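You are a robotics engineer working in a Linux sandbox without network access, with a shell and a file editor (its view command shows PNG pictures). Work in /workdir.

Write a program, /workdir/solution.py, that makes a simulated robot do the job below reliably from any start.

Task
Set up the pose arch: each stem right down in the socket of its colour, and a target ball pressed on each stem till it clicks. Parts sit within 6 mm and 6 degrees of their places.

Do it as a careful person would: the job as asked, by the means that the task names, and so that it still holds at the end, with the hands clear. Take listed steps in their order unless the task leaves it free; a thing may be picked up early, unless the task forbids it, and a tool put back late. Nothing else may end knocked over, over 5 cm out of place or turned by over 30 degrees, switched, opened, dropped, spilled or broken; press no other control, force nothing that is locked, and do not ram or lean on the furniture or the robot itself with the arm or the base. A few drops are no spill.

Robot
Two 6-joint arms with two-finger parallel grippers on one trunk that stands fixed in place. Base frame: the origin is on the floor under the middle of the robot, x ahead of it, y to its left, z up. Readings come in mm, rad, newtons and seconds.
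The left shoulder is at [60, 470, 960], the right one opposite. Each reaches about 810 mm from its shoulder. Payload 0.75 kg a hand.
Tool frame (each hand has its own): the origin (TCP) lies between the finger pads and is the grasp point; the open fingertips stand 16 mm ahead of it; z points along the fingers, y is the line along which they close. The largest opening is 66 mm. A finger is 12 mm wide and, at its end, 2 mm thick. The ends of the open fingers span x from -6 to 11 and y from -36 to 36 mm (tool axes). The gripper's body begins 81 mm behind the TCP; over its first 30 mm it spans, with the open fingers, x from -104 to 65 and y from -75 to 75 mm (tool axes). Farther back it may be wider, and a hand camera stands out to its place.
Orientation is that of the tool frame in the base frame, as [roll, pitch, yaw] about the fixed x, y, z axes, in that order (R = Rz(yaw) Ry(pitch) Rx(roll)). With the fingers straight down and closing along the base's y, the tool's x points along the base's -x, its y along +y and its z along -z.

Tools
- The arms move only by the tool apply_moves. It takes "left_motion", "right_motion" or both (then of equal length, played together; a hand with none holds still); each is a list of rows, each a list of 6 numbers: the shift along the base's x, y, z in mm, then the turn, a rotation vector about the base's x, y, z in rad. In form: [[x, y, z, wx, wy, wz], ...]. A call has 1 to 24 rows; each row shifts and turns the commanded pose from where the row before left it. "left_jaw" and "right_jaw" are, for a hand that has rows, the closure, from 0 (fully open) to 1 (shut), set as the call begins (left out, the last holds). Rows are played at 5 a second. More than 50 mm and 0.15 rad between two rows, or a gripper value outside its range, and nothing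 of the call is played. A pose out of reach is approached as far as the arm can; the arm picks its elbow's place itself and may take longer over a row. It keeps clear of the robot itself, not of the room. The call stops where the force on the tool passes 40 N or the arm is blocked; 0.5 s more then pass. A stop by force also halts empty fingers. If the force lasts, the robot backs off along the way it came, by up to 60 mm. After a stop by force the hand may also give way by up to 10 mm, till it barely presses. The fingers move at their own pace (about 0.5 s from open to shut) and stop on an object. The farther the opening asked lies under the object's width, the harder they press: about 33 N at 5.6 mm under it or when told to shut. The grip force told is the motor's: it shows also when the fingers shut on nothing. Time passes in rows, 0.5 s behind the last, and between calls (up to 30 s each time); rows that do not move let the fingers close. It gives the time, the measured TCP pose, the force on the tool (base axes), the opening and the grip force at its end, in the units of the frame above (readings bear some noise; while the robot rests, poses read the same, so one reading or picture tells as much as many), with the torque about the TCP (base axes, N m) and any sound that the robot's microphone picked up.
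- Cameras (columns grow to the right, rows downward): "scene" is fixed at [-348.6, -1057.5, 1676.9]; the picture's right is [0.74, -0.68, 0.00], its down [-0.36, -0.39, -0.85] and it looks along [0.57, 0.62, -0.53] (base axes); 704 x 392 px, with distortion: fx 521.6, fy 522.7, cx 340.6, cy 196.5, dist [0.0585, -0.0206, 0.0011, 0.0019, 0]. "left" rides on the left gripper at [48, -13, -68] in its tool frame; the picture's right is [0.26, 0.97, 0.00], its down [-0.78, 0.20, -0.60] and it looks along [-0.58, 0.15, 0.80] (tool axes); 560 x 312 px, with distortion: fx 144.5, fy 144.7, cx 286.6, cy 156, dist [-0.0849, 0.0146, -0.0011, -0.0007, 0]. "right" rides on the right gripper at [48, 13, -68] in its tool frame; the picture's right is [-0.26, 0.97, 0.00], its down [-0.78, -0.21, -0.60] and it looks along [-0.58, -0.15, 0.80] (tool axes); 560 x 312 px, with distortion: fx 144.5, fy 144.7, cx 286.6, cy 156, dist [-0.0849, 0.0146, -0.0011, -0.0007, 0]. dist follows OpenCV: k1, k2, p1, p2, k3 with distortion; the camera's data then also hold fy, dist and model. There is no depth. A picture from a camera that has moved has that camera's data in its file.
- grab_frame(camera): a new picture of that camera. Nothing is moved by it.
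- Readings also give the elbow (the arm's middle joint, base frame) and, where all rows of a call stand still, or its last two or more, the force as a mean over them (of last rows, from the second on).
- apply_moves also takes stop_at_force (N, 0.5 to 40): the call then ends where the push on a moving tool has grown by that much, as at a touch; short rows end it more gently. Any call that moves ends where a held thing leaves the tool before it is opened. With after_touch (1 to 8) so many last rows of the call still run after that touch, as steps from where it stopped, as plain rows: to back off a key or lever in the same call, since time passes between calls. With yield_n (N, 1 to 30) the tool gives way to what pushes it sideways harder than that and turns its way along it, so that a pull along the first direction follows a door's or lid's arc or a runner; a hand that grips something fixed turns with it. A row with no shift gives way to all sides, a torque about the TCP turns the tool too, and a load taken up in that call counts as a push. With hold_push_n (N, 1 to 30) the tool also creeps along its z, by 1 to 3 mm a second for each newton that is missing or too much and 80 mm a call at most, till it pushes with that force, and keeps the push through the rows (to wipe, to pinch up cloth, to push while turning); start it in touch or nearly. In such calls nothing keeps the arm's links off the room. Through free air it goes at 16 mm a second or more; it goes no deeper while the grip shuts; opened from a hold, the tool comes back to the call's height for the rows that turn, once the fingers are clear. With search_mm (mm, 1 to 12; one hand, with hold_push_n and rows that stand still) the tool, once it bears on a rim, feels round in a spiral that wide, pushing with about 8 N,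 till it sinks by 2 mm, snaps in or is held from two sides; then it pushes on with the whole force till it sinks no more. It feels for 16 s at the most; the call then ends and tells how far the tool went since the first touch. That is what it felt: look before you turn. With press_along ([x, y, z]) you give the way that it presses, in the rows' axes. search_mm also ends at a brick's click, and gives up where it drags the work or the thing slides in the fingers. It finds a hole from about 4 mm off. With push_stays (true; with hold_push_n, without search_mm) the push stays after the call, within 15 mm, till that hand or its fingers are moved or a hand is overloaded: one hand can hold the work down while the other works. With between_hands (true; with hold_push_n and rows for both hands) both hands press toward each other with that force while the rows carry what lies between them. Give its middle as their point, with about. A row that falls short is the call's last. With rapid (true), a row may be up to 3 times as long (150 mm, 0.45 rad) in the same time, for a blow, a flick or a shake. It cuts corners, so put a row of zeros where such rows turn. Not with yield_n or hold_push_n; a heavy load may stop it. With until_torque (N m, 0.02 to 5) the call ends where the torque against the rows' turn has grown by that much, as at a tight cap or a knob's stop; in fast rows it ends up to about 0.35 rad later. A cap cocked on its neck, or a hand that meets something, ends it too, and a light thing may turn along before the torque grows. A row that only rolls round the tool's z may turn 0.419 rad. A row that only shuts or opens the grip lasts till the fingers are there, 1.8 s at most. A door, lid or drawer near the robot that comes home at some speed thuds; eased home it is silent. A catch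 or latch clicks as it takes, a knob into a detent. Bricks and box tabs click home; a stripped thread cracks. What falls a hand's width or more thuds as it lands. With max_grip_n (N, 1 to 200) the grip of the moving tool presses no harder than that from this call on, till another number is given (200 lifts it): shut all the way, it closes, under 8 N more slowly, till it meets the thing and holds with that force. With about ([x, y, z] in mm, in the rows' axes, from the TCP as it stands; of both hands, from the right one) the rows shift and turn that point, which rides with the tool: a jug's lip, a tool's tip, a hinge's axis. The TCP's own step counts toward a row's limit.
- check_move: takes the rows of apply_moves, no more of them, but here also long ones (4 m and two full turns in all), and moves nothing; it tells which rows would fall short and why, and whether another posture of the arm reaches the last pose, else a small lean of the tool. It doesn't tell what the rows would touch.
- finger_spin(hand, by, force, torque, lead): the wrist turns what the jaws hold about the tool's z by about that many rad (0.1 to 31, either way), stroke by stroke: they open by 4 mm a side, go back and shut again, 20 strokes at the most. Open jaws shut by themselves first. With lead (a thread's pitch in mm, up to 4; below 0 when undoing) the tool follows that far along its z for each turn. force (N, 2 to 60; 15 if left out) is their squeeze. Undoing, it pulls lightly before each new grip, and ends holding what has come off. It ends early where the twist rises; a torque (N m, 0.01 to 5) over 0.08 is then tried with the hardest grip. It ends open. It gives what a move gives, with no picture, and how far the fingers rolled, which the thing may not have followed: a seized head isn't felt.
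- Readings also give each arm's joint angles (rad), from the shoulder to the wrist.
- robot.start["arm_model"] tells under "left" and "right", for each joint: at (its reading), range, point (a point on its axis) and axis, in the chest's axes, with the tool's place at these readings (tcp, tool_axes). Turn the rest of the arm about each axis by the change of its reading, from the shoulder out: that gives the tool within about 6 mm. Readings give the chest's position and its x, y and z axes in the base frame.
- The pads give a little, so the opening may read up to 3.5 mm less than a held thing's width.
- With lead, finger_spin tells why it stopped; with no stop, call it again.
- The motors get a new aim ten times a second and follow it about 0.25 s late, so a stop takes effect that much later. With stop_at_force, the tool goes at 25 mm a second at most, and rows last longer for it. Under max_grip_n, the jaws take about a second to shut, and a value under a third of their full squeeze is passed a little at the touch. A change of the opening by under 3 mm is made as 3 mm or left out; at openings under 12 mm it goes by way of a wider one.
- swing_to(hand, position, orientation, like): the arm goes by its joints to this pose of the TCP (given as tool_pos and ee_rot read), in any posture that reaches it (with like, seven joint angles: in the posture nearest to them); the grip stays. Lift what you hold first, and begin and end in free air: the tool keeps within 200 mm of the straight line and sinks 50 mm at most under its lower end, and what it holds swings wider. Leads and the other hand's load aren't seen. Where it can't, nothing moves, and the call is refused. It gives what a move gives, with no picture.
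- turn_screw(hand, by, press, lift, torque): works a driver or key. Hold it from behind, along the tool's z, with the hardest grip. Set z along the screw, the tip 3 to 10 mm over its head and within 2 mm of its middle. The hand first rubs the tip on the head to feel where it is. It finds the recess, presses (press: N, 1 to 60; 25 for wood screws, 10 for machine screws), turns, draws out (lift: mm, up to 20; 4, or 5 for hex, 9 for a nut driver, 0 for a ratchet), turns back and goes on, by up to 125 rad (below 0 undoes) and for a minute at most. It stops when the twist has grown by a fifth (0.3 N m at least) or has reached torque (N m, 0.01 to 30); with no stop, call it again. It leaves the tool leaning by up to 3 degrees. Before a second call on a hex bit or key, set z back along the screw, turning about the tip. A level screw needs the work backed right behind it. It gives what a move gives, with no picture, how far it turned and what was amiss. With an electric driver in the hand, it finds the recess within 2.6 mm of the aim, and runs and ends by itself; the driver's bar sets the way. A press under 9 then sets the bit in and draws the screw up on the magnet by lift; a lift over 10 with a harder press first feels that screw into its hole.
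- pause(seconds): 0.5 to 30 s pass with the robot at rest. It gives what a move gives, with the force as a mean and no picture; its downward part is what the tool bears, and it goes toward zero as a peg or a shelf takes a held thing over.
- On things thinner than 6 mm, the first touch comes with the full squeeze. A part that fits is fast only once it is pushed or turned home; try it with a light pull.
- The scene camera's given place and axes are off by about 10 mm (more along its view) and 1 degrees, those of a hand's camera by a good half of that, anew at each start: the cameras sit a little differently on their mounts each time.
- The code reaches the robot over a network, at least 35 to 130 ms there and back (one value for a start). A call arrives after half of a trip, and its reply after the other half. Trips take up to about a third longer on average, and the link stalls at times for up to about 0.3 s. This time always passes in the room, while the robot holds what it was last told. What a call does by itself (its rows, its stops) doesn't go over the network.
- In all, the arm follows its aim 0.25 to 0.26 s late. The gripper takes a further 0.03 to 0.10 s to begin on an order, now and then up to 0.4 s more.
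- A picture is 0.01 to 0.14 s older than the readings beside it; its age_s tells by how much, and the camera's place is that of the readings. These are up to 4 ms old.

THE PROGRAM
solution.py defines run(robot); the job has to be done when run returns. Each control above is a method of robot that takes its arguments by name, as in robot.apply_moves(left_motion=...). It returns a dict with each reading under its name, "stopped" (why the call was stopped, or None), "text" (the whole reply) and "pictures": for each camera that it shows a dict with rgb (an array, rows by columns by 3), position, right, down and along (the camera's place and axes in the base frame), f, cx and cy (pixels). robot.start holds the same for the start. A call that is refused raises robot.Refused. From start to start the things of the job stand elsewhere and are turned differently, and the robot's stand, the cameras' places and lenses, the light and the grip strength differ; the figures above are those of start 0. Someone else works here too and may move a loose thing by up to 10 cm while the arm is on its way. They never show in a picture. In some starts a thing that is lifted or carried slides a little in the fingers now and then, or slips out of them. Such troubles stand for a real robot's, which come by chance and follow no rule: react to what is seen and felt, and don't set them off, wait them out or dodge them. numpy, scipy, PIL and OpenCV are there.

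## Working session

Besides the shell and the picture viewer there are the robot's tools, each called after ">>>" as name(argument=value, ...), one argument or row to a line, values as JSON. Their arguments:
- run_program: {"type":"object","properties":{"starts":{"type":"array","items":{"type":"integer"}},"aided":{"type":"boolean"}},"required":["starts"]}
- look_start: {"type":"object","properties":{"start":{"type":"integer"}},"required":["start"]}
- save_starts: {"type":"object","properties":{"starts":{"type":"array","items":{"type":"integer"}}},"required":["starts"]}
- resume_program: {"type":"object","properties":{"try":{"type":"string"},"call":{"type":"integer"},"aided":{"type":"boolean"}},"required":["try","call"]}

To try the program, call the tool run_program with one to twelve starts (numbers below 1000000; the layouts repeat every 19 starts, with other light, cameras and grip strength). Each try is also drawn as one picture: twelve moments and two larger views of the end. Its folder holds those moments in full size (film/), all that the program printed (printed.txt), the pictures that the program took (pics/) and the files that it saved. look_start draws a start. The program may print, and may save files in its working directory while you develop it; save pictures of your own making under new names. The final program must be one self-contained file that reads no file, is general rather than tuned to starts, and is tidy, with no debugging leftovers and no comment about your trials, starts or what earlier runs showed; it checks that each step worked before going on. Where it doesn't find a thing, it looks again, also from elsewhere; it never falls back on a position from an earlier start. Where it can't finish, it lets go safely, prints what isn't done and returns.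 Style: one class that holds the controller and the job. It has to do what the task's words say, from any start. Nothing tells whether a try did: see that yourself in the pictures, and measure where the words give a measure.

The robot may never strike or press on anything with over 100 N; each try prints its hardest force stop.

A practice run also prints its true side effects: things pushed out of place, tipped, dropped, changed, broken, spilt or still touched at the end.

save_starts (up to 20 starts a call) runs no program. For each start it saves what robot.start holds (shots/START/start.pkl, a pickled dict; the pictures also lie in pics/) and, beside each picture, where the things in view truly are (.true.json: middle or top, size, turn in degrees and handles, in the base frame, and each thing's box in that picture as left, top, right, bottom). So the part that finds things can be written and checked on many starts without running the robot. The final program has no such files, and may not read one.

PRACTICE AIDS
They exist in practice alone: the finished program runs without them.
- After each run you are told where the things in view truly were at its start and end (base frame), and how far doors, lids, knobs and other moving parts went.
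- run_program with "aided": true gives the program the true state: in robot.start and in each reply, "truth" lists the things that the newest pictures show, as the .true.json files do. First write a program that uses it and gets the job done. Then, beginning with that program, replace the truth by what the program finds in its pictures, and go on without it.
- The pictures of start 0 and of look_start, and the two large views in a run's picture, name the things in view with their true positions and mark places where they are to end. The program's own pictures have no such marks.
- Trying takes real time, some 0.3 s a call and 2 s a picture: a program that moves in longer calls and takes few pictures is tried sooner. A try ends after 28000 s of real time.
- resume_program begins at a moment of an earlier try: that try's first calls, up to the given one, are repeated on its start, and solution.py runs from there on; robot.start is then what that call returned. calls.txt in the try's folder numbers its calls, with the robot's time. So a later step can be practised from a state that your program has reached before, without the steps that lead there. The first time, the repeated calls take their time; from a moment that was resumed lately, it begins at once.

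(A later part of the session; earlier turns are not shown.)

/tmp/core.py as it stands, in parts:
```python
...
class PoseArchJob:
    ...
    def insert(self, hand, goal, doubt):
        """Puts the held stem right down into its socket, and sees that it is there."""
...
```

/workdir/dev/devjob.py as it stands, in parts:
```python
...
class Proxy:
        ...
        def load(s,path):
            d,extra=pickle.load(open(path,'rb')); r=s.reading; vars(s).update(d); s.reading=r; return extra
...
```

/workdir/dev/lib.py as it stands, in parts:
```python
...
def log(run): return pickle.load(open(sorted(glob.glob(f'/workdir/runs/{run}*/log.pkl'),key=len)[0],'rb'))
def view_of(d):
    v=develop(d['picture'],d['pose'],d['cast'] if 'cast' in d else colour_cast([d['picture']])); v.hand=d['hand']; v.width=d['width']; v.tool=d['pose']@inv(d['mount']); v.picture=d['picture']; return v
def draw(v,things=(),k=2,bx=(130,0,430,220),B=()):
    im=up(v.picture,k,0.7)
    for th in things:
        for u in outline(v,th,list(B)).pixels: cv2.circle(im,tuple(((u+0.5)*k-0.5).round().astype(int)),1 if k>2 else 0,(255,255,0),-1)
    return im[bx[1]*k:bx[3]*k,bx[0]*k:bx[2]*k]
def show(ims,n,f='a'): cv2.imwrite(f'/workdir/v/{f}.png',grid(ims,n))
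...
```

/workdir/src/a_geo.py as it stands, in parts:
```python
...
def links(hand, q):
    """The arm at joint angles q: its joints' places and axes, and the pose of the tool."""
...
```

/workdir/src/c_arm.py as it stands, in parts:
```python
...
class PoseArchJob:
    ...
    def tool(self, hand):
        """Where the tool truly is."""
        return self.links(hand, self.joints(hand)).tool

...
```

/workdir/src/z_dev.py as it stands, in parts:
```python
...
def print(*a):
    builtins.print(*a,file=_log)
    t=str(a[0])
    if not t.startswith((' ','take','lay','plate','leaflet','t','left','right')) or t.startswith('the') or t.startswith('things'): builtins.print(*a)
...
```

>>> run_program(
  starts=[190,193,196,197,198,199,200,201,203,204,208],
  aided=true,
)

```text
start 190: the program ran to its end; ended at 980 s after 723 calls; force stops 0; side effects: none; picture: runs/031_start190/film.png
truly, at the start (base frame, mm): red stem middle [420.0, 225.0, 788.0], turned -90.0 degrees; yellow stem middle [420.0, 360.0, 798.0], turned -90.0 degrees; green stem middle [420.0, 180.0, 808.0], turned -90.0 degrees; blue stem middle [420.0, 270.0, 798.0], turned -90.0 degrees; purple stem middle [420.0, 315.0, 788.0], turned -90.0 degrees; target ball middle [425.0, -65.0, 753.0], turned 165.0 degrees; target ball middle [524.0, -237.0, 752.0], turned -175.0 degrees; target ball middle [536.0, -266.0, 753.0], turned 131.0 degrees; target ball middle [595.0, -310.0, 753.0], turned 128.0 degrees; target ball middle [612.0, -479.0, 753.0], turned 84.0 degrees
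truly, at the end (base frame, mm): red stem middle [560.0, 131.0, 799.0], turned 90.0 degrees; yellow stem middle [542.0, 62.0, 842.0], turned -90.0 degrees; green stem middle [560.0, -20.0, 868.0], turned -90.0 degrees; blue stem middle [542.0, -102.0, 842.0], turned -6.0 degrees; purple stem middle [560.0, -171.0, 799.0], turned 0.0 degrees; target ball middle [560.0, -20.0, 940.0], turned -179.0 degrees; target ball middle [521.0, -122.0, 897.0], turned 116.0 degrees; target ball middle [521.0, 81.0, 897.0], turned 107.0 degrees; target ball middle [560.0, -203.0, 840.0], turned -174.0 degrees; target ball middle [561.0, 163.0, 840.0], turned 166.0 degrees
The pose arch is set up.
pecks [0, 0, 0, 0, 0, 2, 5, 0, 2, 5] misses 14 takes 13 slid 2

start 193: the program ran to its end; ended at 866 s after 610 calls; force stops 0; side effects: none; picture: runs/031_start193/film.png
truly, at the start (base frame, mm): red stem middle [320.0, 225.0, 788.0], turned -90.0 degrees; yellow stem middle [320.0, 360.0, 798.0], turned -90.0 degrees; green stem middle [320.0, 180.0, 808.0], turned -90.0 degrees; blue stem middle [320.0, 270.0, 798.0], turned -90.0 degrees; purple stem middle [320.0, 315.0, 788.0], turned -90.0 degrees; target ball middle [349.0, -50.0, 753.0], turned 39.0 degrees; target ball middle [267.0, -123.0, 753.0], turned 82.0 degrees; target ball middle [300.0, -291.0, 759.0], turned -66.0 degrees; target ball middle [476.0, -307.0, 753.0], turned 151.0 degrees; target ball middle [357.0, -374.0, 753.0], turned 99.0 degrees; leaflet middle [708.0, -67.0, 873.0], turned -77.0 degrees
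truly, at the end (base frame, mm): red stem middle [460.0, 131.0, 799.0], turned 90.0 degrees; yellow stem middle [442.0, 62.0, 842.0], turned -90.0 degrees; green stem middle [460.0, -20.0, 868.0], turned 0.0 degrees; blue stem middle [442.0, -102.0, 842.0], turned 174.0 degrees; purple stem middle [460.0, -171.0, 799.0], turned -90.0 degrees; target ball middle [460.0, -20.0, 940.0], turned -95.0 degrees; target ball middle [421.0, -122.0, 897.0], turned 136.0 degrees; target ball middle [421.0, 82.0, 897.0], turned -154.0 degrees; target ball middle [460.0, -203.0, 840.0], turned -180.0 degrees; target ball middle [461.0, 163.0, 840.0], turned -143.0 degrees
The pose arch is set up.
pecks [0, 0, 0, 0, 0, 0, 0, 0, 1, 3] misses 4 takes 13 slid 0

start 196: the program ran to its end; ended at 955 s after 669 calls; force stops 1, the hardest at 40 N; side effects: none; picture: runs/031_start196/film.png
truly, at the start (base frame, mm): red stem middle [320.0, 225.0, 788.0], turned -90.0 degrees; yellow stem middle [320.0, 360.0, 798.0], turned -90.0 degrees; green stem middle [320.0, 180.0, 808.0], turned -90.0 degrees; blue stem middle [320.0, 270.0, 798.0], turned -90.0 degrees; purple stem middle [320.0, 315.0, 788.0], turned -90.0 degrees; target ball middle [269.0, -113.0, 753.0], turned -95.0 degrees; target ball middle [439.0, -254.0, 753.0], turned -30.0 degrees; target ball middle [475.0, -311.0, 753.0], turned 66.0 degrees; target ball middle [407.0, -391.0, 753.0], turned 154.0 degrees; target ball middle [275.0, -423.0, 753.0], turned 86.0 degrees; leaflet middle [746.0, 84.0, 873.0], turned -95.0 degrees
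truly, at the end (base frame, mm): red stem middle [460.0, 131.0, 799.0], turned 90.0 degrees; yellow stem middle [442.0, 62.0, 842.0], turned 6.0 degrees; green stem middle [460.0, -20.0, 868.0], turned 0.0 degrees; blue stem middle [442.0, -102.0, 842.0], turned -6.0 degrees; purple stem middle [460.0, -171.0, 799.0], turned 0.0 degrees; target ball middle [460.0, -20.0, 940.0], turned -149.0 degrees; target ball middle [421.0, -122.0, 897.0], turned -36.0 degrees; target ball middle [421.0, 82.0, 897.0], turned -141.0 degrees; target ball middle [460.0, -203.0, 840.0], turned -174.0 degrees; target ball middle [460.0, 163.0, 840.0], turned -176.0 degrees
the right arm stopped in row 2 (right hand): the force on the tool passed its limit at 40 N (the readings are from after the stop); the commanded pose is now the measured one
The pose arch is set up.
pecks [0, 0, 0, 0, 0, 0, 4, 2, 0, 2] misses 8 takes 14 slid 2

start 197: the program ran to its end; ended at 980 s after 668 calls; force stops 0; side effects: none; picture: runs/031_start197/film.png
truly, at the start (base frame, mm): red stem middle [370.0, 175.0, 788.0], turned -90.0 degrees; yellow stem middle [370.0, 310.0, 798.0], turned -90.0 degrees; green stem middle [370.0, 130.0, 808.0], turned -90.0 degrees; blue stem middle [370.0, 220.0, 798.0], turned -90.0 degrees; purple stem middle [370.0, 265.0, 788.0], turned -90.0 degrees; target ball middle [282.0, -271.0, 753.0], turned -129.0 degrees; target ball middle [352.0, -294.0, 759.0], turned -69.0 degrees; target ball middle [358.0, -354.0, 759.0], turned 68.0 degrees; target ball middle [481.0, -305.0, 753.0], turned 1.0 degrees; target ball middle [300.0, -422.0, 753.0], turned -41.0 degrees
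truly, at the end (base frame, mm): red stem middle [511.0, 81.0, 799.0], turned 90.0 degrees; yellow stem middle [492.0, 12.0, 842.0], turned 6.0 degrees; green stem middle [510.0, -70.0, 868.0], turned -89.0 degrees; blue stem middle [492.0, -152.0, 842.0], turned -6.0 degrees; purple stem middle [510.0, -221.0, 799.0], turned 0.0 degrees; target ball middle [471.0, 32.0, 897.0], turned -165.0 degrees; target ball middle [471.0, -172.0, 897.0], turned 133.0 degrees; target ball middle [509.0, -253.0, 840.0], turned 171.0 degrees; target ball middle [510.0, -70.0, 940.0], turned -74.0 degrees; target ball middle [512.0, 113.0, 840.0], turned 161.0 degrees
the ball lies otherwise than planned for
The pose arch is set up.
pecks [0, 0, 0, 0, 0, 0, 0, 1, 1, 7] misses 9 takes 14 slid 1

start 198: the program ran to its end; ended at 990 s after 716 calls; force stops 0; side effects: none; picture: runs/031_start198/film.png
truly, at the start (base frame, mm): red stem middle [420.0, 275.0, 788.0], turned -90.0 degrees; yellow stem middle [420.0, 410.0, 798.0], turned -90.0 degrees; green stem middle [420.0, 230.0, 808.0], turned -90.0 degrees; blue stem middle [420.0, 320.0, 798.0], turned -90.0 degrees; purple stem middle [420.0, 365.0, 788.0], turned -90.0 degrees; target ball middle [483.0, -212.0, 753.0], turned -44.0 degrees; target ball middle [343.0, -212.0, 753.0], turned -15.0 degrees; target ball middle [384.0, -265.0, 754.0], turned 121.0 degrees; target ball middle [336.0, -358.0, 753.0], turned 175.0 degrees; target ball middle [477.0, -379.0, 753.0], turned -43.0 degrees
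truly, at the end (base frame, mm): red stem middle [560.0, 181.0, 799.0], turned 90.0 degrees; yellow stem middle [542.0, 112.0, 842.0], turned -90.0 degrees; green stem middle [560.0, 30.0, 868.0], turned -90.0 degrees; blue stem middle [542.0, -52.0, 842.0], turned -6.0 degrees; purple stem middle [560.0, -121.0, 799.0], turned 0.0 degrees; target ball middle [560.0, 30.0, 940.0], turned -168.0 degrees; target ball middle [521.0, -72.0, 897.0], turned -91.0 degrees; target ball middle [521.0, 131.0, 897.0], turned -83.0 degrees; target ball middle [560.0, 213.0, 840.0], turned 153.0 degrees
The pose arch is set up.
pecks [0, 0, 0, 0, 0, 0, 0, 0, 11, 0] misses 11 takes 13 slid 1

start 199: the program ran to its end; ended at 985 s after 674 calls; force stops 0; side effects: none; picture: runs/031_start199/film.png
truly, at the start (base frame, mm): red stem middle [470.0, 325.0, 788.0], turned -90.0 degrees; yellow stem middle [470.0, 460.0, 798.0], turned -90.0 degrees; green stem middle [470.0, 280.0, 808.0], turned -90.0 degrees; blue stem middle [470.0, 370.0, 798.0], turned -90.0 degrees; purple stem middle [470.0, 415.0, 788.0], turned -90.0 degrees; target ball middle [414.0, 65.0, 753.0], turned 44.0 degrees; target ball middle [403.0, -203.0, 753.0], turned 75.0 degrees; target ball middle [592.0, -231.0, 753.0], turned 6.0 degrees; target ball middle [452.0, -262.0, 759.0], turned -14.0 degrees; target ball middle [541.0, -358.0, 753.0], turned -91.0 degrees
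truly, at the end (base frame, mm): red stem middle [611.0, 231.0, 799.0], turned 179.0 degrees; yellow stem middle [592.0, 162.0, 842.0], turned -91.0 degrees; green stem middle [610.0, 80.0, 868.0], turned -90.0 degrees; blue stem middle [592.0, -2.0, 842.0], turned -6.0 degrees; purple stem middle [610.0, -71.0, 799.0], turned 0.0 degrees; target ball middle [610.0, 80.0, 940.0], turned -180.0 degrees; target ball middle [571.0, 182.0, 897.0], turned 57.0 degrees; target ball middle [571.0, -22.0, 897.0], turned -99.0 degrees; target ball middle [610.0, -103.0, 840.0], turned 167.0 degrees; target ball middle [611.0, 263.0, 840.0], turned -178.0 degrees
The pose arch is set up.
pecks [0, 0, 0, 1, 0, 2, 0, 0, 1, 1] misses 5 takes 14 slid 1

start 200: the program ran to its end; ended at 942 s after 635 calls; force stops 0; side effects: none; picture: runs/031_start200/film.png
truly, at the start (base frame, mm): red stem middle [420.0, 275.0, 788.0], turned -90.0 degrees; yellow stem middle [420.0, 410.0, 798.0], turned -90.0 degrees; green stem middle [420.0, 230.0, 808.0], turned -90.0 degrees; blue stem middle [420.0, 320.0, 798.0], turned -90.0 degrees; purple stem middle [420.0, 365.0, 788.0], turned -90.0 degrees; target ball middle [487.0, -103.0, 755.0], turned -130.0 degrees; target ball middle [517.0, -226.0, 752.0], turned -85.0 degrees; target ball middle [525.0, -184.0, 752.0], turned 51.0 degrees; target ball middle [602.0, -338.0, 753.0], turned 124.0 degrees; target ball middle [548.0, -435.0, 753.0], turned 164.0 degrees; leaflet middle [775.0, 131.0, 873.0], turned -86.0 degrees
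truly, at the end (base frame, mm): red stem middle [560.0, 181.0, 799.0], turned 90.0 degrees; yellow stem middle [542.0, 112.0, 842.0], turned -90.0 degrees; green stem middle [560.0, 30.0, 868.0], turned -90.0 degrees; blue stem middle [542.0, -52.0, 842.0], turned -6.0 degrees; target ball middle [560.0, 30.0, 940.0], turned 135.0 degrees; target ball middle [521.0, 132.0, 897.0], turned -121.0 degrees; target ball middle [521.0, -72.0, 897.0], turned 126.0 degrees; target ball middle [561.0, -153.0, 840.0], turned -176.0 degrees; target ball middle [561.0, 213.0, 840.0], turned 165.0 degrees
The pose arch is set up.
pecks [0, 0, 0, 1, 0, 1, 0, 1, 1, 1] misses 5 takes 13 slid 0

start 201: the program ran to its end; ended at 947 s after 601 calls; force stops 0; side effects: none; picture: runs/031_start201/film.png
truly, at the start (base frame, mm): red stem middle [420.0, 325.0, 788.0], turned -90.0 degrees; yellow stem middle [420.0, 460.0, 798.0], turned -90.0 degrees; green stem middle [420.0, 280.0, 808.0], turned -90.0 degrees; blue stem middle [420.0, 370.0, 798.0], turned -90.0 degrees; purple stem middle [420.0, 415.0, 788.0], turned -90.0 degrees; target ball middle [441.0, -14.0, 753.0], turned -171.0 degrees; target ball middle [339.0, -30.0, 753.0], turned -81.0 degrees; target ball middle [618.0, -209.0, 753.0], turned 131.0 degrees; target ball middle [345.0, -172.0, 753.0], turned 164.0 degrees; target ball middle [534.0, -261.0, 753.0], turned -89.0 degrees
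truly, at the end (base frame, mm): red stem middle [560.0, 231.0, 799.0], turned 90.0 degrees; yellow stem middle [542.0, 162.0, 842.0], turned -91.0 degrees; green stem middle [560.0, 80.0, 868.0], turned 180.0 degrees; blue stem middle [542.0, -2.0, 842.0], turned -6.0 degrees; purple stem middle [559.0, -71.0, 799.0], turned -1.0 degrees; target ball middle [560.0, 80.0, 940.0], turned -171.0 degrees; target ball middle [521.0, -22.0, 897.0], turned -171.0 degrees; target ball middle [558.0, -103.0, 840.0], turned 176.0 degrees; target ball middle [521.0, 182.0, 897.0], turned -134.0 degrees; target ball middle [561.0, 263.0, 840.0], turned -170.0 degrees
The pose arch is set up.
pecks [0, 0, 0, 0, 0, 0, 0, 0, 1, 0] misses 1 takes 13 slid 0

start 203: the program ran to its end; ended at 1099 s after 820 calls; force stops 0; side effects: none; picture: runs/031_start203/film.png
truly, at the start (base frame, mm): red stem middle [420.0, 275.0, 788.0], turned -90.0 degrees; yellow stem middle [420.0, 410.0, 798.0], turned -90.0 degrees; green stem middle [420.0, 230.0, 808.0], turned -90.0 degrees; blue stem middle [420.0, 320.0, 798.0], turned -90.0 degrees; purple stem middle [420.0, 365.0, 788.0], turned -90.0 degrees; target ball middle [472.0, -62.0, 753.0], turned -104.0 degrees; target ball middle [335.0, -58.0, 753.0], turned -52.0 degrees; target ball middle [338.0, -247.0, 753.0], turned -142.0 degrees; target ball middle [435.0, -311.0, 759.0], turned 85.0 degrees; target ball middle [613.0, -298.0, 753.0], turned -67.0 degrees
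truly, at the end (base frame, mm): red stem middle [560.0, 181.0, 799.0], turned 180.0 degrees; yellow stem middle [542.0, 112.0, 842.0], turned -90.0 degrees; green stem middle [560.0, 30.0, 868.0], turned -90.0 degrees; blue stem middle [542.0, -52.0, 842.0], turned -6.0 degrees; purple stem middle [560.0, -121.0, 799.0], turned 0.0 degrees; target ball middle [560.0, 30.0, 940.0], turned -96.0 degrees; target ball middle [521.0, -72.0, 897.0], turned -80.0 degrees; target ball middle [521.0, 132.0, 897.0], turned -141.0 degrees; target ball middle [560.0, 213.0, 840.0], turned -153.0 degrees
The pose arch is set up.
pecks [0, 0, 0, 0, 0, 0, 0, 7, 1, 0] misses 32 takes 13 slid 3

start 204: the program ran to its end; ended at 963 s after 674 calls; force stops 0; side effects: none; picture: runs/031_start204/film.png
truly, at the start (base frame, mm): red stem middle [420.0, 275.0, 788.0], turned -90.0 degrees; yellow stem middle [420.0, 410.0, 798.0], turned -90.0 degrees; green stem middle [420.0, 230.0, 808.0], turned -90.0 degrees; blue stem middle [420.0, 320.0, 798.0], turned -90.0 degrees; purple stem middle [420.0, 365.0, 788.0], turned -90.0 degrees; target ball middle [426.0, -102.0, 754.0], turned 80.0 degrees; target ball middle [519.0, -192.0, 753.0], turned -76.0 degrees; target ball middle [337.0, -161.0, 753.0], turned -130.0 degrees; target ball middle [309.0, -343.0, 753.0], turned 173.0 degrees; target ball middle [348.0, -396.0, 753.0], turned -9.0 degrees; leaflet middle [760.0, -5.0, 873.0], turned -83.0 degrees
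truly, at the end (base frame, mm): red stem middle [561.0, 181.0, 799.0], turned 90.0 degrees; yellow stem middle [542.0, 112.0, 842.0], turned -91.0 degrees; green stem middle [560.0, 30.0, 868.0], turned -90.0 degrees; blue stem middle [542.0, -52.0, 842.0], turned -6.0 degrees; purple stem middle [560.0, -121.0, 799.0], turned 0.0 degrees; target ball middle [560.0, 30.0, 940.0], turned -158.0 degrees; target ball middle [521.0, -72.0, 897.0], turned -123.0 degrees; target ball middle [521.0, 132.0, 897.0], turned -129.0 degrees; target ball middle [560.0, -153.0, 840.0], turned -163.0 degrees; target ball middle [562.0, 213.0, 840.0], turned 139.0 degrees
the ball lies otherwise than planned for
The pose arch is set up.
pecks [0, 0, 0, 0, 0, 2, 1, 4, 2, 0] misses 9 takes 14 slid 0

start 208: the program ran to its end; ended at 1135 s after 846 calls; force stops 0; side effects: none; picture: runs/031_start208/film.png
truly, at the start (base frame, mm): red stem middle [370.0, 275.0, 788.0], turned -90.0 degrees; yellow stem middle [370.0, 410.0, 798.0], turned -90.0 degrees; green stem middle [370.0, 230.0, 808.0], turned -90.0 degrees; blue stem middle [370.0, 320.0, 798.0], turned -90.0 degrees; purple stem middle [370.0, 365.0, 788.0], turned -90.0 degrees; target ball middle [295.0, -119.0, 753.0], turned 59.0 degrees; target ball middle [390.0, -171.0, 758.0], turned 5.0 degrees; target ball middle [581.0, -251.0, 753.0], turned -40.0 degrees; target ball middle [331.0, -318.0, 753.0], turned 37.0 degrees; target ball middle [292.0, -322.0, 753.0], turned 139.0 degrees
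truly, at the end (base frame, mm): red stem middle [510.0, 181.0, 799.0], turned 90.0 degrees; yellow stem middle [492.0, 112.0, 842.0], turned -91.0 degrees; green stem middle [510.0, 30.0, 868.0], turned -180.0 degrees; blue stem middle [492.0, -52.0, 842.0], turned -6.0 degrees; purple stem middle [510.0, -121.0, 799.0], turned 0.0 degrees; target ball middle [471.0, -72.0, 897.0], turned 172.0 degrees; target ball middle [510.0, 30.0, 940.0], turned -175.0 degrees; target ball middle [471.0, 132.0, 897.0], turned -133.0 degrees; target ball middle [511.0, -153.0, 840.0], turned 38.0 degrees; target ball middle [509.0, 213.0, 840.0], turned -91.0 degrees
The pose arch is set up.
pecks [0, 0, 0, 0, 5, 10, 8, 0, 1, 1] misses 37 takes 13 slid 3
```

```bash
cd /workdir; cat dev/lib.py; cat > /tmp/last.py <<'EOF'
import pickle,sys,numpy as np
for r in sys.argv[1:]:
    V,M=pickle.load(open(f'/workdir/runs/{r}/log.pkl','rb'))
    print(r)
    for v in V[-1:]:
        for t in v['truth']: print('  ',v['call'],t['name'],t.get('middle'))
EOF
python /tmp/last.py 031_start198 031_start203 | cut -c1-100; grep -n -B22 -A12 "stopped in row" runs/031_start196/log.txt | cut -c1-150
```

```text
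import sys,pickle,time; sys.path.insert(0,'/workdir/dev')
import glob,os
src=''.join(open(f).read() for f in ['/workdir/src/a_geo.py','/workdir/src/b_vis.py']+sorted(glob.glob('/workdir/src/b2_*.py'))+['/workdir/src/d_parts.py','/workdir/src/c_arm.py']+sorted(glob.glob('/workdir/src/e_*.py')))
open('/tmp/core.py','w').write(src); sys.path.insert(0,'/tmp')
from core import *
from view import grid,up
np.set_printoptions(precision=2,suppress=True,linewidth=200)
S6=np.array([1,1,1,57.3,57.3,57.3])
def log(run): return pickle.load(open(sorted(glob.glob(f'/workdir/runs/{run}*/log.pkl'),key=len)[0],'rb'))
def view_of(d):
    v=develop(d['picture'],d['pose'],d['cast'] if 'cast' in d else colour_cast([d['picture']])); v.hand=d['hand']; v.width=d['width']; v.tool=d['pose']@inv(d['mount']); v.picture=d['picture']; return v
def draw(v,things=(),k=2,bx=(130,0,430,220),B=()):
    im=up(v.picture,k,0.7)
    for th in things:
        for u in outline(v,th,list(B)).pixels: cv2.circle(im,tuple(((u+0.5)*k-0.5).round().astype(int)),1 if k>2 else 0,(255,255,0),-1)
    return im[bx[1]*k:bx[3]*k,bx[0]*k:bx[2]*k]
def show(ims,n,f='a'): cv2.imwrite(f'/workdir/v/{f}.png',grid(ims,n))
def job_at(d):
    """A job object with the state logged beside a view."""
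    J=PoseArchJob.__new__(PoseArchJob)
    class R: pass
    r=R(); r.start=pickle.load(open(sorted(glob.glob('/workdir/shots/*/start.pkl'))[0],'rb')); J.__init__(r)
    J.table=d['table']; J.arch.pose=d['arch']; J.rack.pose=d['rack']; J.plate.pose=d['arch']@shift(-140,-280); J.leaflet.pose=d['arch']@shift(160,-50)@turn('z',8)
    a=J.arms[d['hand']]; a.offsets=d['offsets']; a.mount=d['mount']; a.cast=d['cast']; a.grip=d['grip']
    J.joints=lambda hand: d['joints'] if hand==d['hand'] else J.home(hand)
    J.width=lambda hand: d['width'] if hand==d['hand'] else 66
    for c in d.get('crowned',()): J.stems[c]=new_stem(c,True)
    for n,s,p in d['things']:
        if n=='ball':
            b=new_ball(np.zeros(3)); b.pose,b.state=p,s; J.balls.append(b)
        else:
            b=J.stems[n.split()[0]]; b.pose,b.state=p,s
        if s=='held': a.load=b
    return J
031_start198
   714 red stem None
   714 yellow stem None
   714 green stem None
   714 blue stem None
   714 purple stem None
   714 target ball None
   714 target ball None
   714 target ball None
   714 target ball None
   714 target ball None
   714 leaflet None
031_start203
   818 red stem None
   818 yellow stem None
   818 green stem None
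   818 blue stem None
   818 purple stem None
   818 target ball None
   818 target ball None
   818 target ball None
   818 target ball None
   818 target ball None
   818 leaflet None
234-  change [-1.76  1.88  1.54 -0.41  1.54  1.52]
235-  width 25.8 33.5
236-  grip 0.72 [-0.41  0.16 -0.1  -0.28 -0.06  1.11] 
237-  aim 19.0 23.0 [ 1.1  -0.68 -0.7  -0.32 -0.4  -1.58]
238-  grip 0.72 [-0.02 -0.14  0.19  0.42 -0.16 -2.08] 
239-  aim 61.0 102.0 [-0.56  0.52  0.89 -0.84 -0.38 -1.4 ]
240-  aim 101.0 151.0 [-0.49  0.51  0.81 -0.11  0.49 -6.35]
241-   push 2.5 0 [ 0.13 -0.48 12.09] 5.7
242-   push 2.5 0 [ 0.07 -1.04  9.66] 5.9
243-   push 2.5 0 [ 0.31 -1.15  7.16] 6.8
244-   push 2.5 0 [ 0.05 -1.06  4.6 ] 5.1
245-   push 4.602564258517759 0 [ 0.93 -0.94  1.59] 7.7
246-   push 3.0 0 [ 1.68 -1.19  1.46] 7.2
247-   push 3.0 4 [ 1.11 -0.83  1.04] 11.3
248-   push 3.0 8 [0.12 0.34 0.71] 15.7
249-   #543 text: heard: snap
250-   push 3.0 12 [-0.3   1.53  0.  ] 10.7
251-  PECK purple right ball 0 in spot -0.49 0.07 at -0.98 -1.02 z 0.00 slope 0.13 543
252-  lost ball [   0.16 -183.83  104.92]
253-  crowned [15. 29. 11.] [17. 31. 24.] [ 2.08 -0.33  1.1  -0.04 -0.03 -0.21]
254-take ball right [   3.      0.      6.5    -0.   -105.01   -0.  ] [0.18 0.26 2.49 0.   0.57 1.89] 547
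255-  change [ 1.14  2.52  0.12  0.12  3.03 -0.46]
256:   #560 text: stops so far: 1, the hardest at 40 N | stopped in row 2 (right hand): the force on the tool passed its limit at 40 N (the readings a
257:the right arm stopped in row 2 (right hand): the force on the tool passed its limit at 40 N (the readings are from after the stop); the commanded 
258-take ball right [   3.      0.      9.     10.54 -104.33   13.74] [ 0.19  0.18  2.61 -0.03  0.34  1.61] 560
259-   #561 text: stops so far: 1, the hardest at 40 N
260-   #562 text: stops so far: 1, the hardest at 40 N
261-   #563 text: stops so far: 1, the hardest at 40 N
262-   #565 text: stops so far: 1, the hardest at 40 N
263-   #567 text: stops so far: 1, the hardest at 40 N
264-  change [-0.12 -0.11 -0.28 -0.2   0.77 -0.05]
265-   #569 text: stops so far: 1, the hardest at 40 N
266-   #570 text: stops so far: 1, the hardest at 40 N
267-   #571 text: stops so far: 1, the hardest at 40 N
268-   #572 text: stops so far: 1, the hardest at 40 N
269-  width 25.8 33.3
```

```bash
cd /workdir && for r in 031_start203 031_start208 031_start198; do echo == $r; grep "SLID\|^take\|^lay\|PECK\|lost.*stem" runs/$r/log.txt | cut -c1-140 | awk '/^take|^lay/{print $1,$2,$3,$4,$NF; next} /PECK/{print "   ",$2,$3,$4,$5,$6,$10,$11,$12,$13,$14,$NF; next} {print}'; done; cat /tmp/q2.py
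```

```text
== 031_start203
take green stem left 45
    green left stem 0 in at -0.23 0.90 z -0.76 81
take yellow stem left 85
    yellow left stem 0 in at 0.65 0.32 z 0.08 121
take red stem left 125
    red left stem 0 in at -0.45 0.72 z -0.89 161
take purple stem left 165
lay purple stem left 176
  grip 0.80 [-0.64 -0.05 -0.49 -0.17 -4.66  0.23] SLID
take purple stem right 186
    purple right stem 0 in at 0.49 0.44 z 1.35 226
take blue stem left 230
lay blue stem left 242
take blue stem right 251
  grip 0.73 [ 0.16  0.13  0.14  0.3   2.36 -0.01] SLID
    blue right stem 0 in at -0.99 0.71 z 0.98 287
take ball right [ 326
    green right ball 0 in at -0.59 -0.18 z 0.34 363
take ball right [ 367
    blue right ball 0 in at -0.88 0.07 z -0.23 402
take ball right [ 406
    yellow right ball 0 miss at -0.41 1.36 z 10.28 438
    yellow right ball 1 miss at 0.44 0.50 z 10.09 445
    yellow right ball 2 miss at -0.92 -0.25 z 10.24 452
    yellow right ball 3 miss at 1.19 -0.15 z 10.21 466
    yellow right ball 4 miss at -1.58 0.32 z 9.91 471
    yellow right ball 5 miss at -0.45 -0.62 z 9.92 477
    yellow right ball 6 miss at 2.82 0.69 z 10.21 483
    yellow right ball 7 in at -2.77 -0.74 z 0.53 493
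take ball right [ 497
    purple right ball 0 miss at -0.90 -0.72 z 9.12 528
    purple right ball 1 miss at -0.76 0.50 z 9.31 533
    purple right ball 2 miss at 0.30 -0.64 z 9.23 538
    purple right ball 3 miss at -3.54 -1.53 z 9.14 545
    purple right ball 4 miss at -1.36 0.55 z 9.28 550
    purple right ball 5 miss at 1.51 1.04 z 9.41 556
    purple right ball 6 miss at -2.75 2.18 z 9.34 564
    purple right ball 7 miss at -2.40 1.09 z 9.27 571
    purple right ball 8 miss at 0.42 0.76 z 9.34 577
    purple right ball 9 miss at -1.92 -0.13 z 9.11 583
    purple right ball 10 miss at 1.84 0.44 z 9.43 589
    purple right ball 11 miss at 1.10 -0.43 z 9.33 596
    purple right ball 0 miss at -1.83 0.35 z 10.47 613
    purple right ball 1 miss at 1.23 -1.08 z 10.57 621
    purple right ball 2 miss at -0.01 -0.04 z 10.65 627
    purple right ball 3 miss at 1.70 1.85 z 10.57 635
    purple right ball 4 miss at 1.70 -0.50 z 10.73 641
    purple right ball 5 miss at 1.70 -0.26 z 10.70 646
    purple right ball 6 miss at -1.75 0.72 z 10.52 654
    purple right ball 7 miss at 3.56 0.66 z 9.93 663
    purple right ball 8 miss at -0.46 0.90 z 10.60 669
    purple right ball 9 miss at -1.19 -0.37 z 10.42 677
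    purple right ball 10 miss at -3.37 1.39 z 10.22 685
    purple right ball 11 miss at -2.87 1.42 z 10.16 691
lay ball right [-218.5 693
take ball right [ 710
  grip 0.74 [-1.55 -0.37  3.23  0.13  0.34 -0.68] SLID
    purple right ball 0 miss at -0.98 -1.63 z 9.35 742
    purple right ball 1 in at -0.39 -0.27 z 0.12 752
take ball left [ 756
    red left ball 0 in at -1.20 -0.17 z -1.56 799
== 031_start208
take green stem left 45
    green left stem 0 in at -1.05 -1.23 z -1.08 81
take yellow stem left 85
    yellow left stem 0 in at -0.07 0.04 z 1.02 117
take red stem left 121
    red left stem 0 in at 0.07 1.45 z 0.08 159
take purple stem left 163
  grip 0.71 [ 1.03  0.17  0.62  0.71 -2.86  0.23] SLID
lay purple stem left 173
take purple stem right 188
    purple right stem 0 in at -0.62 -1.81 z -1.00 229
take blue stem left 233
lay blue stem left 245
  grip 0.74 [ 0.7   0.01  0.45  0.57 -2.61  0.56] SLID
take blue stem right 253
  grip 0.77 [ 3.21 -0.04  2.3   0.57  0.89 -0.59] SLID
    blue right stem 0 miss at 0.19 -0.56 z 26.67 286
    blue right stem 1 miss at -2.51 1.39 z 26.76 293
    blue right stem 2 miss at -1.55 -0.99 z 26.58 299
    blue right stem 3 miss at -0.97 -0.39 z 26.58 304
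    blue right stem 4 miss at -2.20 1.76 z 26.64 313
    blue right stem 5 in at -2.09 0.91 z -1.86 329
take ball right [ 366
    green right ball 0 miss at -1.55 0.20 z 9.32 399
    green right ball 1 miss at 1.03 -0.40 z 8.68 407
    green right ball 2 miss at 0.53 -0.33 z 8.70 415
    green right ball 3 miss at -0.40 0.16 z 8.90 420
    green right ball 4 miss at -1.96 0.41 z 8.87 426
    green right ball 5 miss at -1.47 -1.32 z 9.20 433
    green right ball 6 miss at 1.71 0.21 z 8.62 439
    green right ball 7 miss at -2.29 0.49 z 9.10 447
    green right ball 8 miss at 0.12 0.29 z 8.99 453
    green right ball 9 miss at -3.70 0.04 z 9.08 459
    green right ball 10 in at 2.70 -0.25 z -1.10 471
take ball right [ 475
    blue right ball 0 miss at -0.33 1.32 z 9.18 510
    blue right ball 1 miss at -1.16 0.42 z 9.23 516
    blue right ball 2 miss at -0.00 0.91 z 8.96 523
    blue right ball 3 miss at -0.39 0.48 z 9.23 528
    blue right ball 4 miss at 1.75 -2.87 z 9.26 533
    blue right ball 5 miss at 0.59 0.56 z 8.96 539
    blue right ball 6 miss at -2.33 -0.24 z 9.09 544
    blue right ball 7 miss at 1.48 -2.85 z 9.31 549
    blue right ball 8 miss at 0.83 -2.13 z 9.13 556
    blue right ball 9 miss at -0.83 0.45 z 9.07 561
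    blue right ball 10 miss at 0.77 -0.47 z 9.39 567
    blue right ball 11 miss at -1.32 -0.42 z 9.08 572
    blue right ball 0 miss at -0.90 1.07 z 8.99 588
    blue right ball 1 miss at 0.58 -0.23 z 8.84 593
    blue right ball 2 miss at -1.85 0.67 z 8.85 599
    blue right ball 3 miss at -1.62 0.40 z 8.62 606
    blue right ball 4 miss at -1.19 0.53 z 8.69 611
    blue right ball 5 miss at -0.84 -0.38 z 8.83 618
    blue right ball 6 miss at 1.59 -1.13 z 8.85 624
    blue right ball 7 miss at -2.84 -1.59 z 8.93 629
    blue right ball 8 in at 2.22 -0.13 z -0.33 643
take ball right [ 647
    yellow right ball 0 in at -1.26 0.63 z -0.87 688
take ball right [ 692
    purple right ball 0 miss at -2.47 0.38 z 9.93 725
    purple right ball 1 in at 0.29 -0.36 z 1.03 738
take ball right [ 742
lay ball right [-219.21 759
take ball left [ 773
    red left ball 0 miss at -2.11 -0.59 z 8.53 814
    red left ball 1 in at -0.03 0.02 z -0.68 827
== 031_start198
take green stem left 45
    green left stem 0 in at -0.23 1.58 z -0.35 83
take yellow stem left 87
    yellow left stem 0 in at -0.57 -0.59 z 0.44 127
take red stem left 131
    red left stem 0 in at 0.07 -0.07 z 0.09 165
take purple stem left 169
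lay purple stem left 179
  grip 0.90 [ 0.23  0.21 -0.01  0.46 -3.35 -0.5 ] SLID
take purple stem right 188
    purple right stem 0 in at -0.62 -0.49 z 0.38 233
take blue stem left 237
lay blue stem left 250
take blue stem right 260
    blue right stem 0 in at -0.26 0.16 z -0.65 300
take ball right [ 340
    green right ball 0 in at -0.54 -0.18 z -0.13 379
take ball right [ 383
    blue right ball 0 in at 0.19 -0.83 z -0.48 422
take ball right [ 426
    yellow right ball 0 in at -0.51 -0.18 z -1.40 475
take ball right [ 479
    purple right ball 0 miss at -0.66 -0.28 z 9.05 510
    purple right ball 1 miss at -0.10 2.10 z 8.87 519
    purple right ball 2 miss at 0.18 0.61 z 9.09 527
    purple right ball 3 miss at -1.40 -1.55 z 12.95 533
    purple right ball 4 miss at -2.55 0.48 z 8.91 546
    purple right ball 5 miss at 0.57 0.58 z 9.00 555
    purple right ball 6 miss at -2.01 0.62 z 9.06 567
    purple right ball 7 miss at -0.29 -0.03 z 12.51 577
    purple right ball 8 miss at 1.73 -0.21 z 14.39 586
    purple right ball 9 miss at -1.04 -2.73 z 9.05 598
    purple right ball 10 miss at -3.07 -2.28 z 8.96 605
    purple right ball 11 in at -1.91 -0.12 z -0.03 617
take ball right [ 621
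lay ball right [-208. 638
take ball left [ 652
    red left ball 0 in at -1.09 -0.28 z -0.12 693
import sys; sys.path.insert(0,'/workdir/dev')
from lib import *
ims=[]
for run in sys.argv[1:]:
  V,M=log(run)
  print(run)
  for i,d in enumerate(V):
    if d['by'][:2]==['take_aim','press'] and i+1<len(V) and (V[i+1]['by'][0]!='take_aim' or V[i+1]['call']>d['call']+6):
        J=job_at(d); h=d['hand']
        tool=d['pose']@inv(d['mount']); ball=tool@d['grip']
        c=min(HUES,key=lambda c:norm(carry(J.stems[c].pose,[0,0,STEM_LENGTH[c]])-carry(ball,[0,0,-24])))
        goal=J.pin(c); views=[view_of(x) for x in V[i-3:i+1] if x['by'][0]=='take_aim' and x['call']>d['call']-12]
        f=match(J.sights(views,goal.holder),goal.holder,goal.mouth,goal.doubt); p=f.pose
        L=STEM_LENGTH[c]
        tb=min([t for t in d['truth'] if t['name']=='target ball'],key=lambda t:norm(np.array(t['centre'])-ball[:3,3]))
        ts=[t for t in d['truth'] if t['name']==c+' stem']
        if not ts: continue
        ts=ts[0]
        ax=socket_mouth(c)[:3,2]; tl=np.radians({'g':0,'y':26.7,'b':26.7,'r':37.1,'p':37.1}[c[0]]); ax=np.r_[unit(ax[:2])*np.sin(tl),np.cos(tl)]
        top=(np.array(ts['centre'])+ax*L/2)
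        cam=d['pose'][:3,3]-carry(p,[0,0,L]); s=unit(cam-ax*(cam@ax)); a=np.cross(s,ax); B=np.array([s,a,ax])
        eb=ball[:3,3]-tb['centre']; es=carry(p,[0,0,L])-top
        print(d['call'],h,c[:6],'ball-stem err',B@(eb-es),'ball',B@eb,'stem',B@es,'tilt est %.1f true %d'%(angle(ball[:3,2],UP),tb['tilt']),'stem %.1f %d'%(angle(p[:3,2],UP),ts['tilt']),'grip',to_step(d['grip'])[:3],'slant %.0f'%angle(-d['grip'][:3,2],UP))
        v=views[-1]
        ims.append(draw(v,[placed(J.arms[h].load,ball),placed(goal.holder,p)],4,(230,30,330,190)))
show(ims[:8],4)
```

```bash
cd /workdir && cat > /tmp/q3.py <<'EOF'
import sys; sys.path.insert(0,'/workdir/dev')
from lib import *
V,M=log('031_start196')
for m in M:
    if 548<=m[0]<=574:
        L=links(m[1],m[3]); print(m[0],m[1],m[7],'q',m[3],'tool',L.tool[:3,3],'z',L.tool[:3,2],'cmd-q',np.degrees(m[4]-m[3]),'F',m[5][:3],m[6])
ims=[]
for d in V:
    if 548<=d['call']<=574:
        print(d['call'],d['by'],[ (t['name'],t['centre']) for t in d['truth'] if t['name']=='target ball' and t['centre'][2]<770])
        ims.append(draw(view_of(d),[],1,(0,0,560,312)))
show(ims[:6],2)
print(V[-1]['truth'][0])
for r in ('031_start198','031_start203'):
    V,M=log(r); print([(t['name'][:6],t['centre']) for t in V[-1]['truth']])
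EOF
python /tmp/q3.py
```

```text
548 right take q [ 0.96  0.52  2.38 -2.27  1.2  -2.64] tool [ 409.5 -215.2  858.2] z [ 0.97  0.15 -0.21] cmd-q [-0.06 -1.01 -0.3   0.19 -0.02 -0.26] F [0.3 0.9 0.3] 41.8
551 right go q [ 0.18  0.11  2.45 -0.    0.76  1.89] tool [ 279.  -430.7  805.2] z [-0.17 -0.03 -0.98] cmd-q [-0.23 -0.23 -0.21  0.13  0.36  0.12] F [1.1 1.  2.5] 41.8
553 right look_from_sides q [ 0.14  0.19  2.35 -0.02  0.77  1.87] tool [ 309.7 -435.8  799.1] z [-0.17 -0.04 -0.99] cmd-q [-0.34 -0.19 -0.99  0.15  0.56 -0.46] F [-4.9  0.8  0.8] 41.8
555 right look_from_sides q [ 0.22  0.01  2.55 -0.    0.75  1.93] tool [ 248.7 -427.5  812. ] z [-0.16 -0.04 -0.99] cmd-q [ 0.24 -0.78 -0.07  0.72  0.22  0.03] F [ 5.4  0.  -3.5] 41.8
557 right move q [0.13 0.12 2.45 0.07 0.73 1.78] tool [ 281.2 -432.8  800.6] z [-0.17  0.02 -0.99] cmd-q [ 0.08 -0.09 -0.88  0.01  0.11  0.21] F [-5.   0.9  2.3] 41.8
558 right move q [0.13 0.21 2.48 0.08 0.62 1.78] tool [ 277.  -432.5  774.2] z [-0.17  0.02 -0.99] cmd-q [ 0.68 -0.23  0.02 -0.03  0.1   0.19] F [2.  0.8 4.1] 41.8
559 right move q [0.13 0.24 2.49 0.08 0.57 1.78] tool [ 276.  -432.   765.4] z [-0.16  0.02 -0.99] cmd-q [ 0.81  0.93  0.12  0.18 -0.84 -0.14] F [-1.9 -4.5 31.2] 40.3
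560 right move q [0.13 0.24 2.49 0.08 0.58 1.78] tool [ 275.6 -431.8  765.7] z [-0.16  0.02 -0.99] cmd-q [0. 0. 0. 0. 0. 0.] F [0.4 1.2 5.8] 40.9
561 right take q [0.13 0.24 2.49 0.08 0.58 1.78] tool [ 275.5 -431.7  765.9] z [-0.17  0.02 -0.99] cmd-q [ 0.26 -0.39 -0.26 -0.03 -0.08  0.01] F [-0.7 -1.  -1.4] 41.4
562 right go q [ 0.19 -0.03  2.59 -0.01  0.55  1.59] tool [ 278.8 -428.   811.7] z [ 0.03  0.   -1.  ] cmd-q [ 0.63 -0.63  0.38 -0.6   0.17  0.51] F [ 5.7  1.3 -3.8] 41.8
565 right look_from_sides q [ 0.2   0.06  2.48 -0.01  0.58  1.59] tool [ 306.5 -421.7  809.1] z [ 0.02 -0.   -1.  ] cmd-q [ 0.18 -0.16 -0.93  0.01  0.28  0.  ] F [-4.7 -1.7  1.1] 41.8
567 right look_from_sides q [ 0.2  -0.07  2.65 -0.02  0.54  1.59] tool [ 260.8 -431.2  810.9] z [ 0.03 -0.   -1.  ] cmd-q [-0.24 -1.17  0.3   0.21 -0.21 -0.09] F [ 5.4  0.9 -2.6] 41.8
569 right move q [0.19 0.   2.6  0.   0.52 1.57] tool [ 273.9 -429.1  802.8] z [ 0.01  0.   -1.  ] cmd-q [-0.63 -0.36 -0.7   0.29  0.04 -0.7 ] F [-5.6  0.6  2.2] 41.8
570 right move q [0.18 0.11 2.61 0.   0.41 1.57] tool [ 274.4 -430.7  777.4] z [ 0.01  0.   -1.  ] cmd-q [-0.49 -0.45  0.44  0.47 -0.48 -0.8 ] F [1.2 1.6 2.6] 41.8
571 right move q [0.18 0.17 2.62 0.01 0.33 1.56] tool [ 274.5 -431.3  764.6] z [ 0.02  0.01 -1.  ] cmd-q [-0.32  0.01  0.06  0.29 -0.01 -0.34] F [2.3 1.2 2.5] 41.8
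572 right take q [0.18 0.17 2.62 0.   0.33 1.57] tool [ 273.7 -431.6  764.1] z [ 0.02  0.   -1.  ] cmd-q [ 0.06 -0.79 -0.25  0.41 -0.04 -0.6 ] F [-0.5 -1.6  0.9] 25.8
573 right move q [ 0.18 -0.03  2.59  0.01  0.56  1.55] tool [ 276.1 -428.9  811.6] z [ 0.02  0.01 -1.  ] cmd-q [ 0.36 -1.03 -0.55  0.01  0.01  0.15] F [ 0.4  0.3 -4.9] 25.8
552 ['take', 'fetch', 'install'] [('target ball', [275.0, -423.0, 753.0])]
554 ['look_from_sides', 'take', 'fetch'] [('target ball', [275.0, -423.0, 753.0])]
556 ['look_from_sides', 'take', 'fetch'] [('target ball', [275.0, -423.0, 753.0])]
564 ['take', 'fetch', 'install'] [('target ball', [275.0, -423.0, 753.0])]
566 ['look_from_sides', 'take', 'fetch'] [('target ball', [275.0, -423.0, 753.0])]
568 ['look_from_sides', 'take', 'fetch'] [('target ball', [275.0, -423.0, 753.0])]
574 ['take', 'fetch', 'install'] []
{'name': 'red stem', 'centre': [460.0, 131.0, 799.0], 'size': [12.0, 12.0, 84.0], 'yaw': 90.0, 'tilt': 38, 'foot_top_z': [762.0, 836.0]}
[('red st', [560.0, 181.0, 799.0]), ('yellow', [542.0, 112.0, 842.0]), ('green ', [560.0, 30.0, 868.0]), ('blue s', [542.0, -52.0, 842.0]), ('purple', [560.0, -121.0, 799.0]), ('target', [560.0, 30.0, 940.0]), ('target', [521.0, -72.0, 897.0]), ('target', [521.0, 131.0, 897.0]), ('target', [560.0, 213.0, 840.0]), ('target', [560.0, -153.0, 840.0]), ('leafle', [748.0, -107.0, 873.0])]
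[('red st', [560.0, 181.0, 799.0]), ('yellow', [542.0, 112.0, 842.0]), ('green ', [560.0, 30.0, 868.0]), ('blue s', [542.0, -52.0, 842.0]), ('purple', [560.0, -121.0, 799.0]), ('target', [560.0, 30.0, 940.0]), ('target', [521.0, -72.0, 897.0]), ('target', [521.0, 132.0, 897.0]), ('target', [561.0, -153.0, 840.0]), ('target', [560.0, 213.0, 840.0]), ('leafle', [767.0, 133.0, 873.0])]
```

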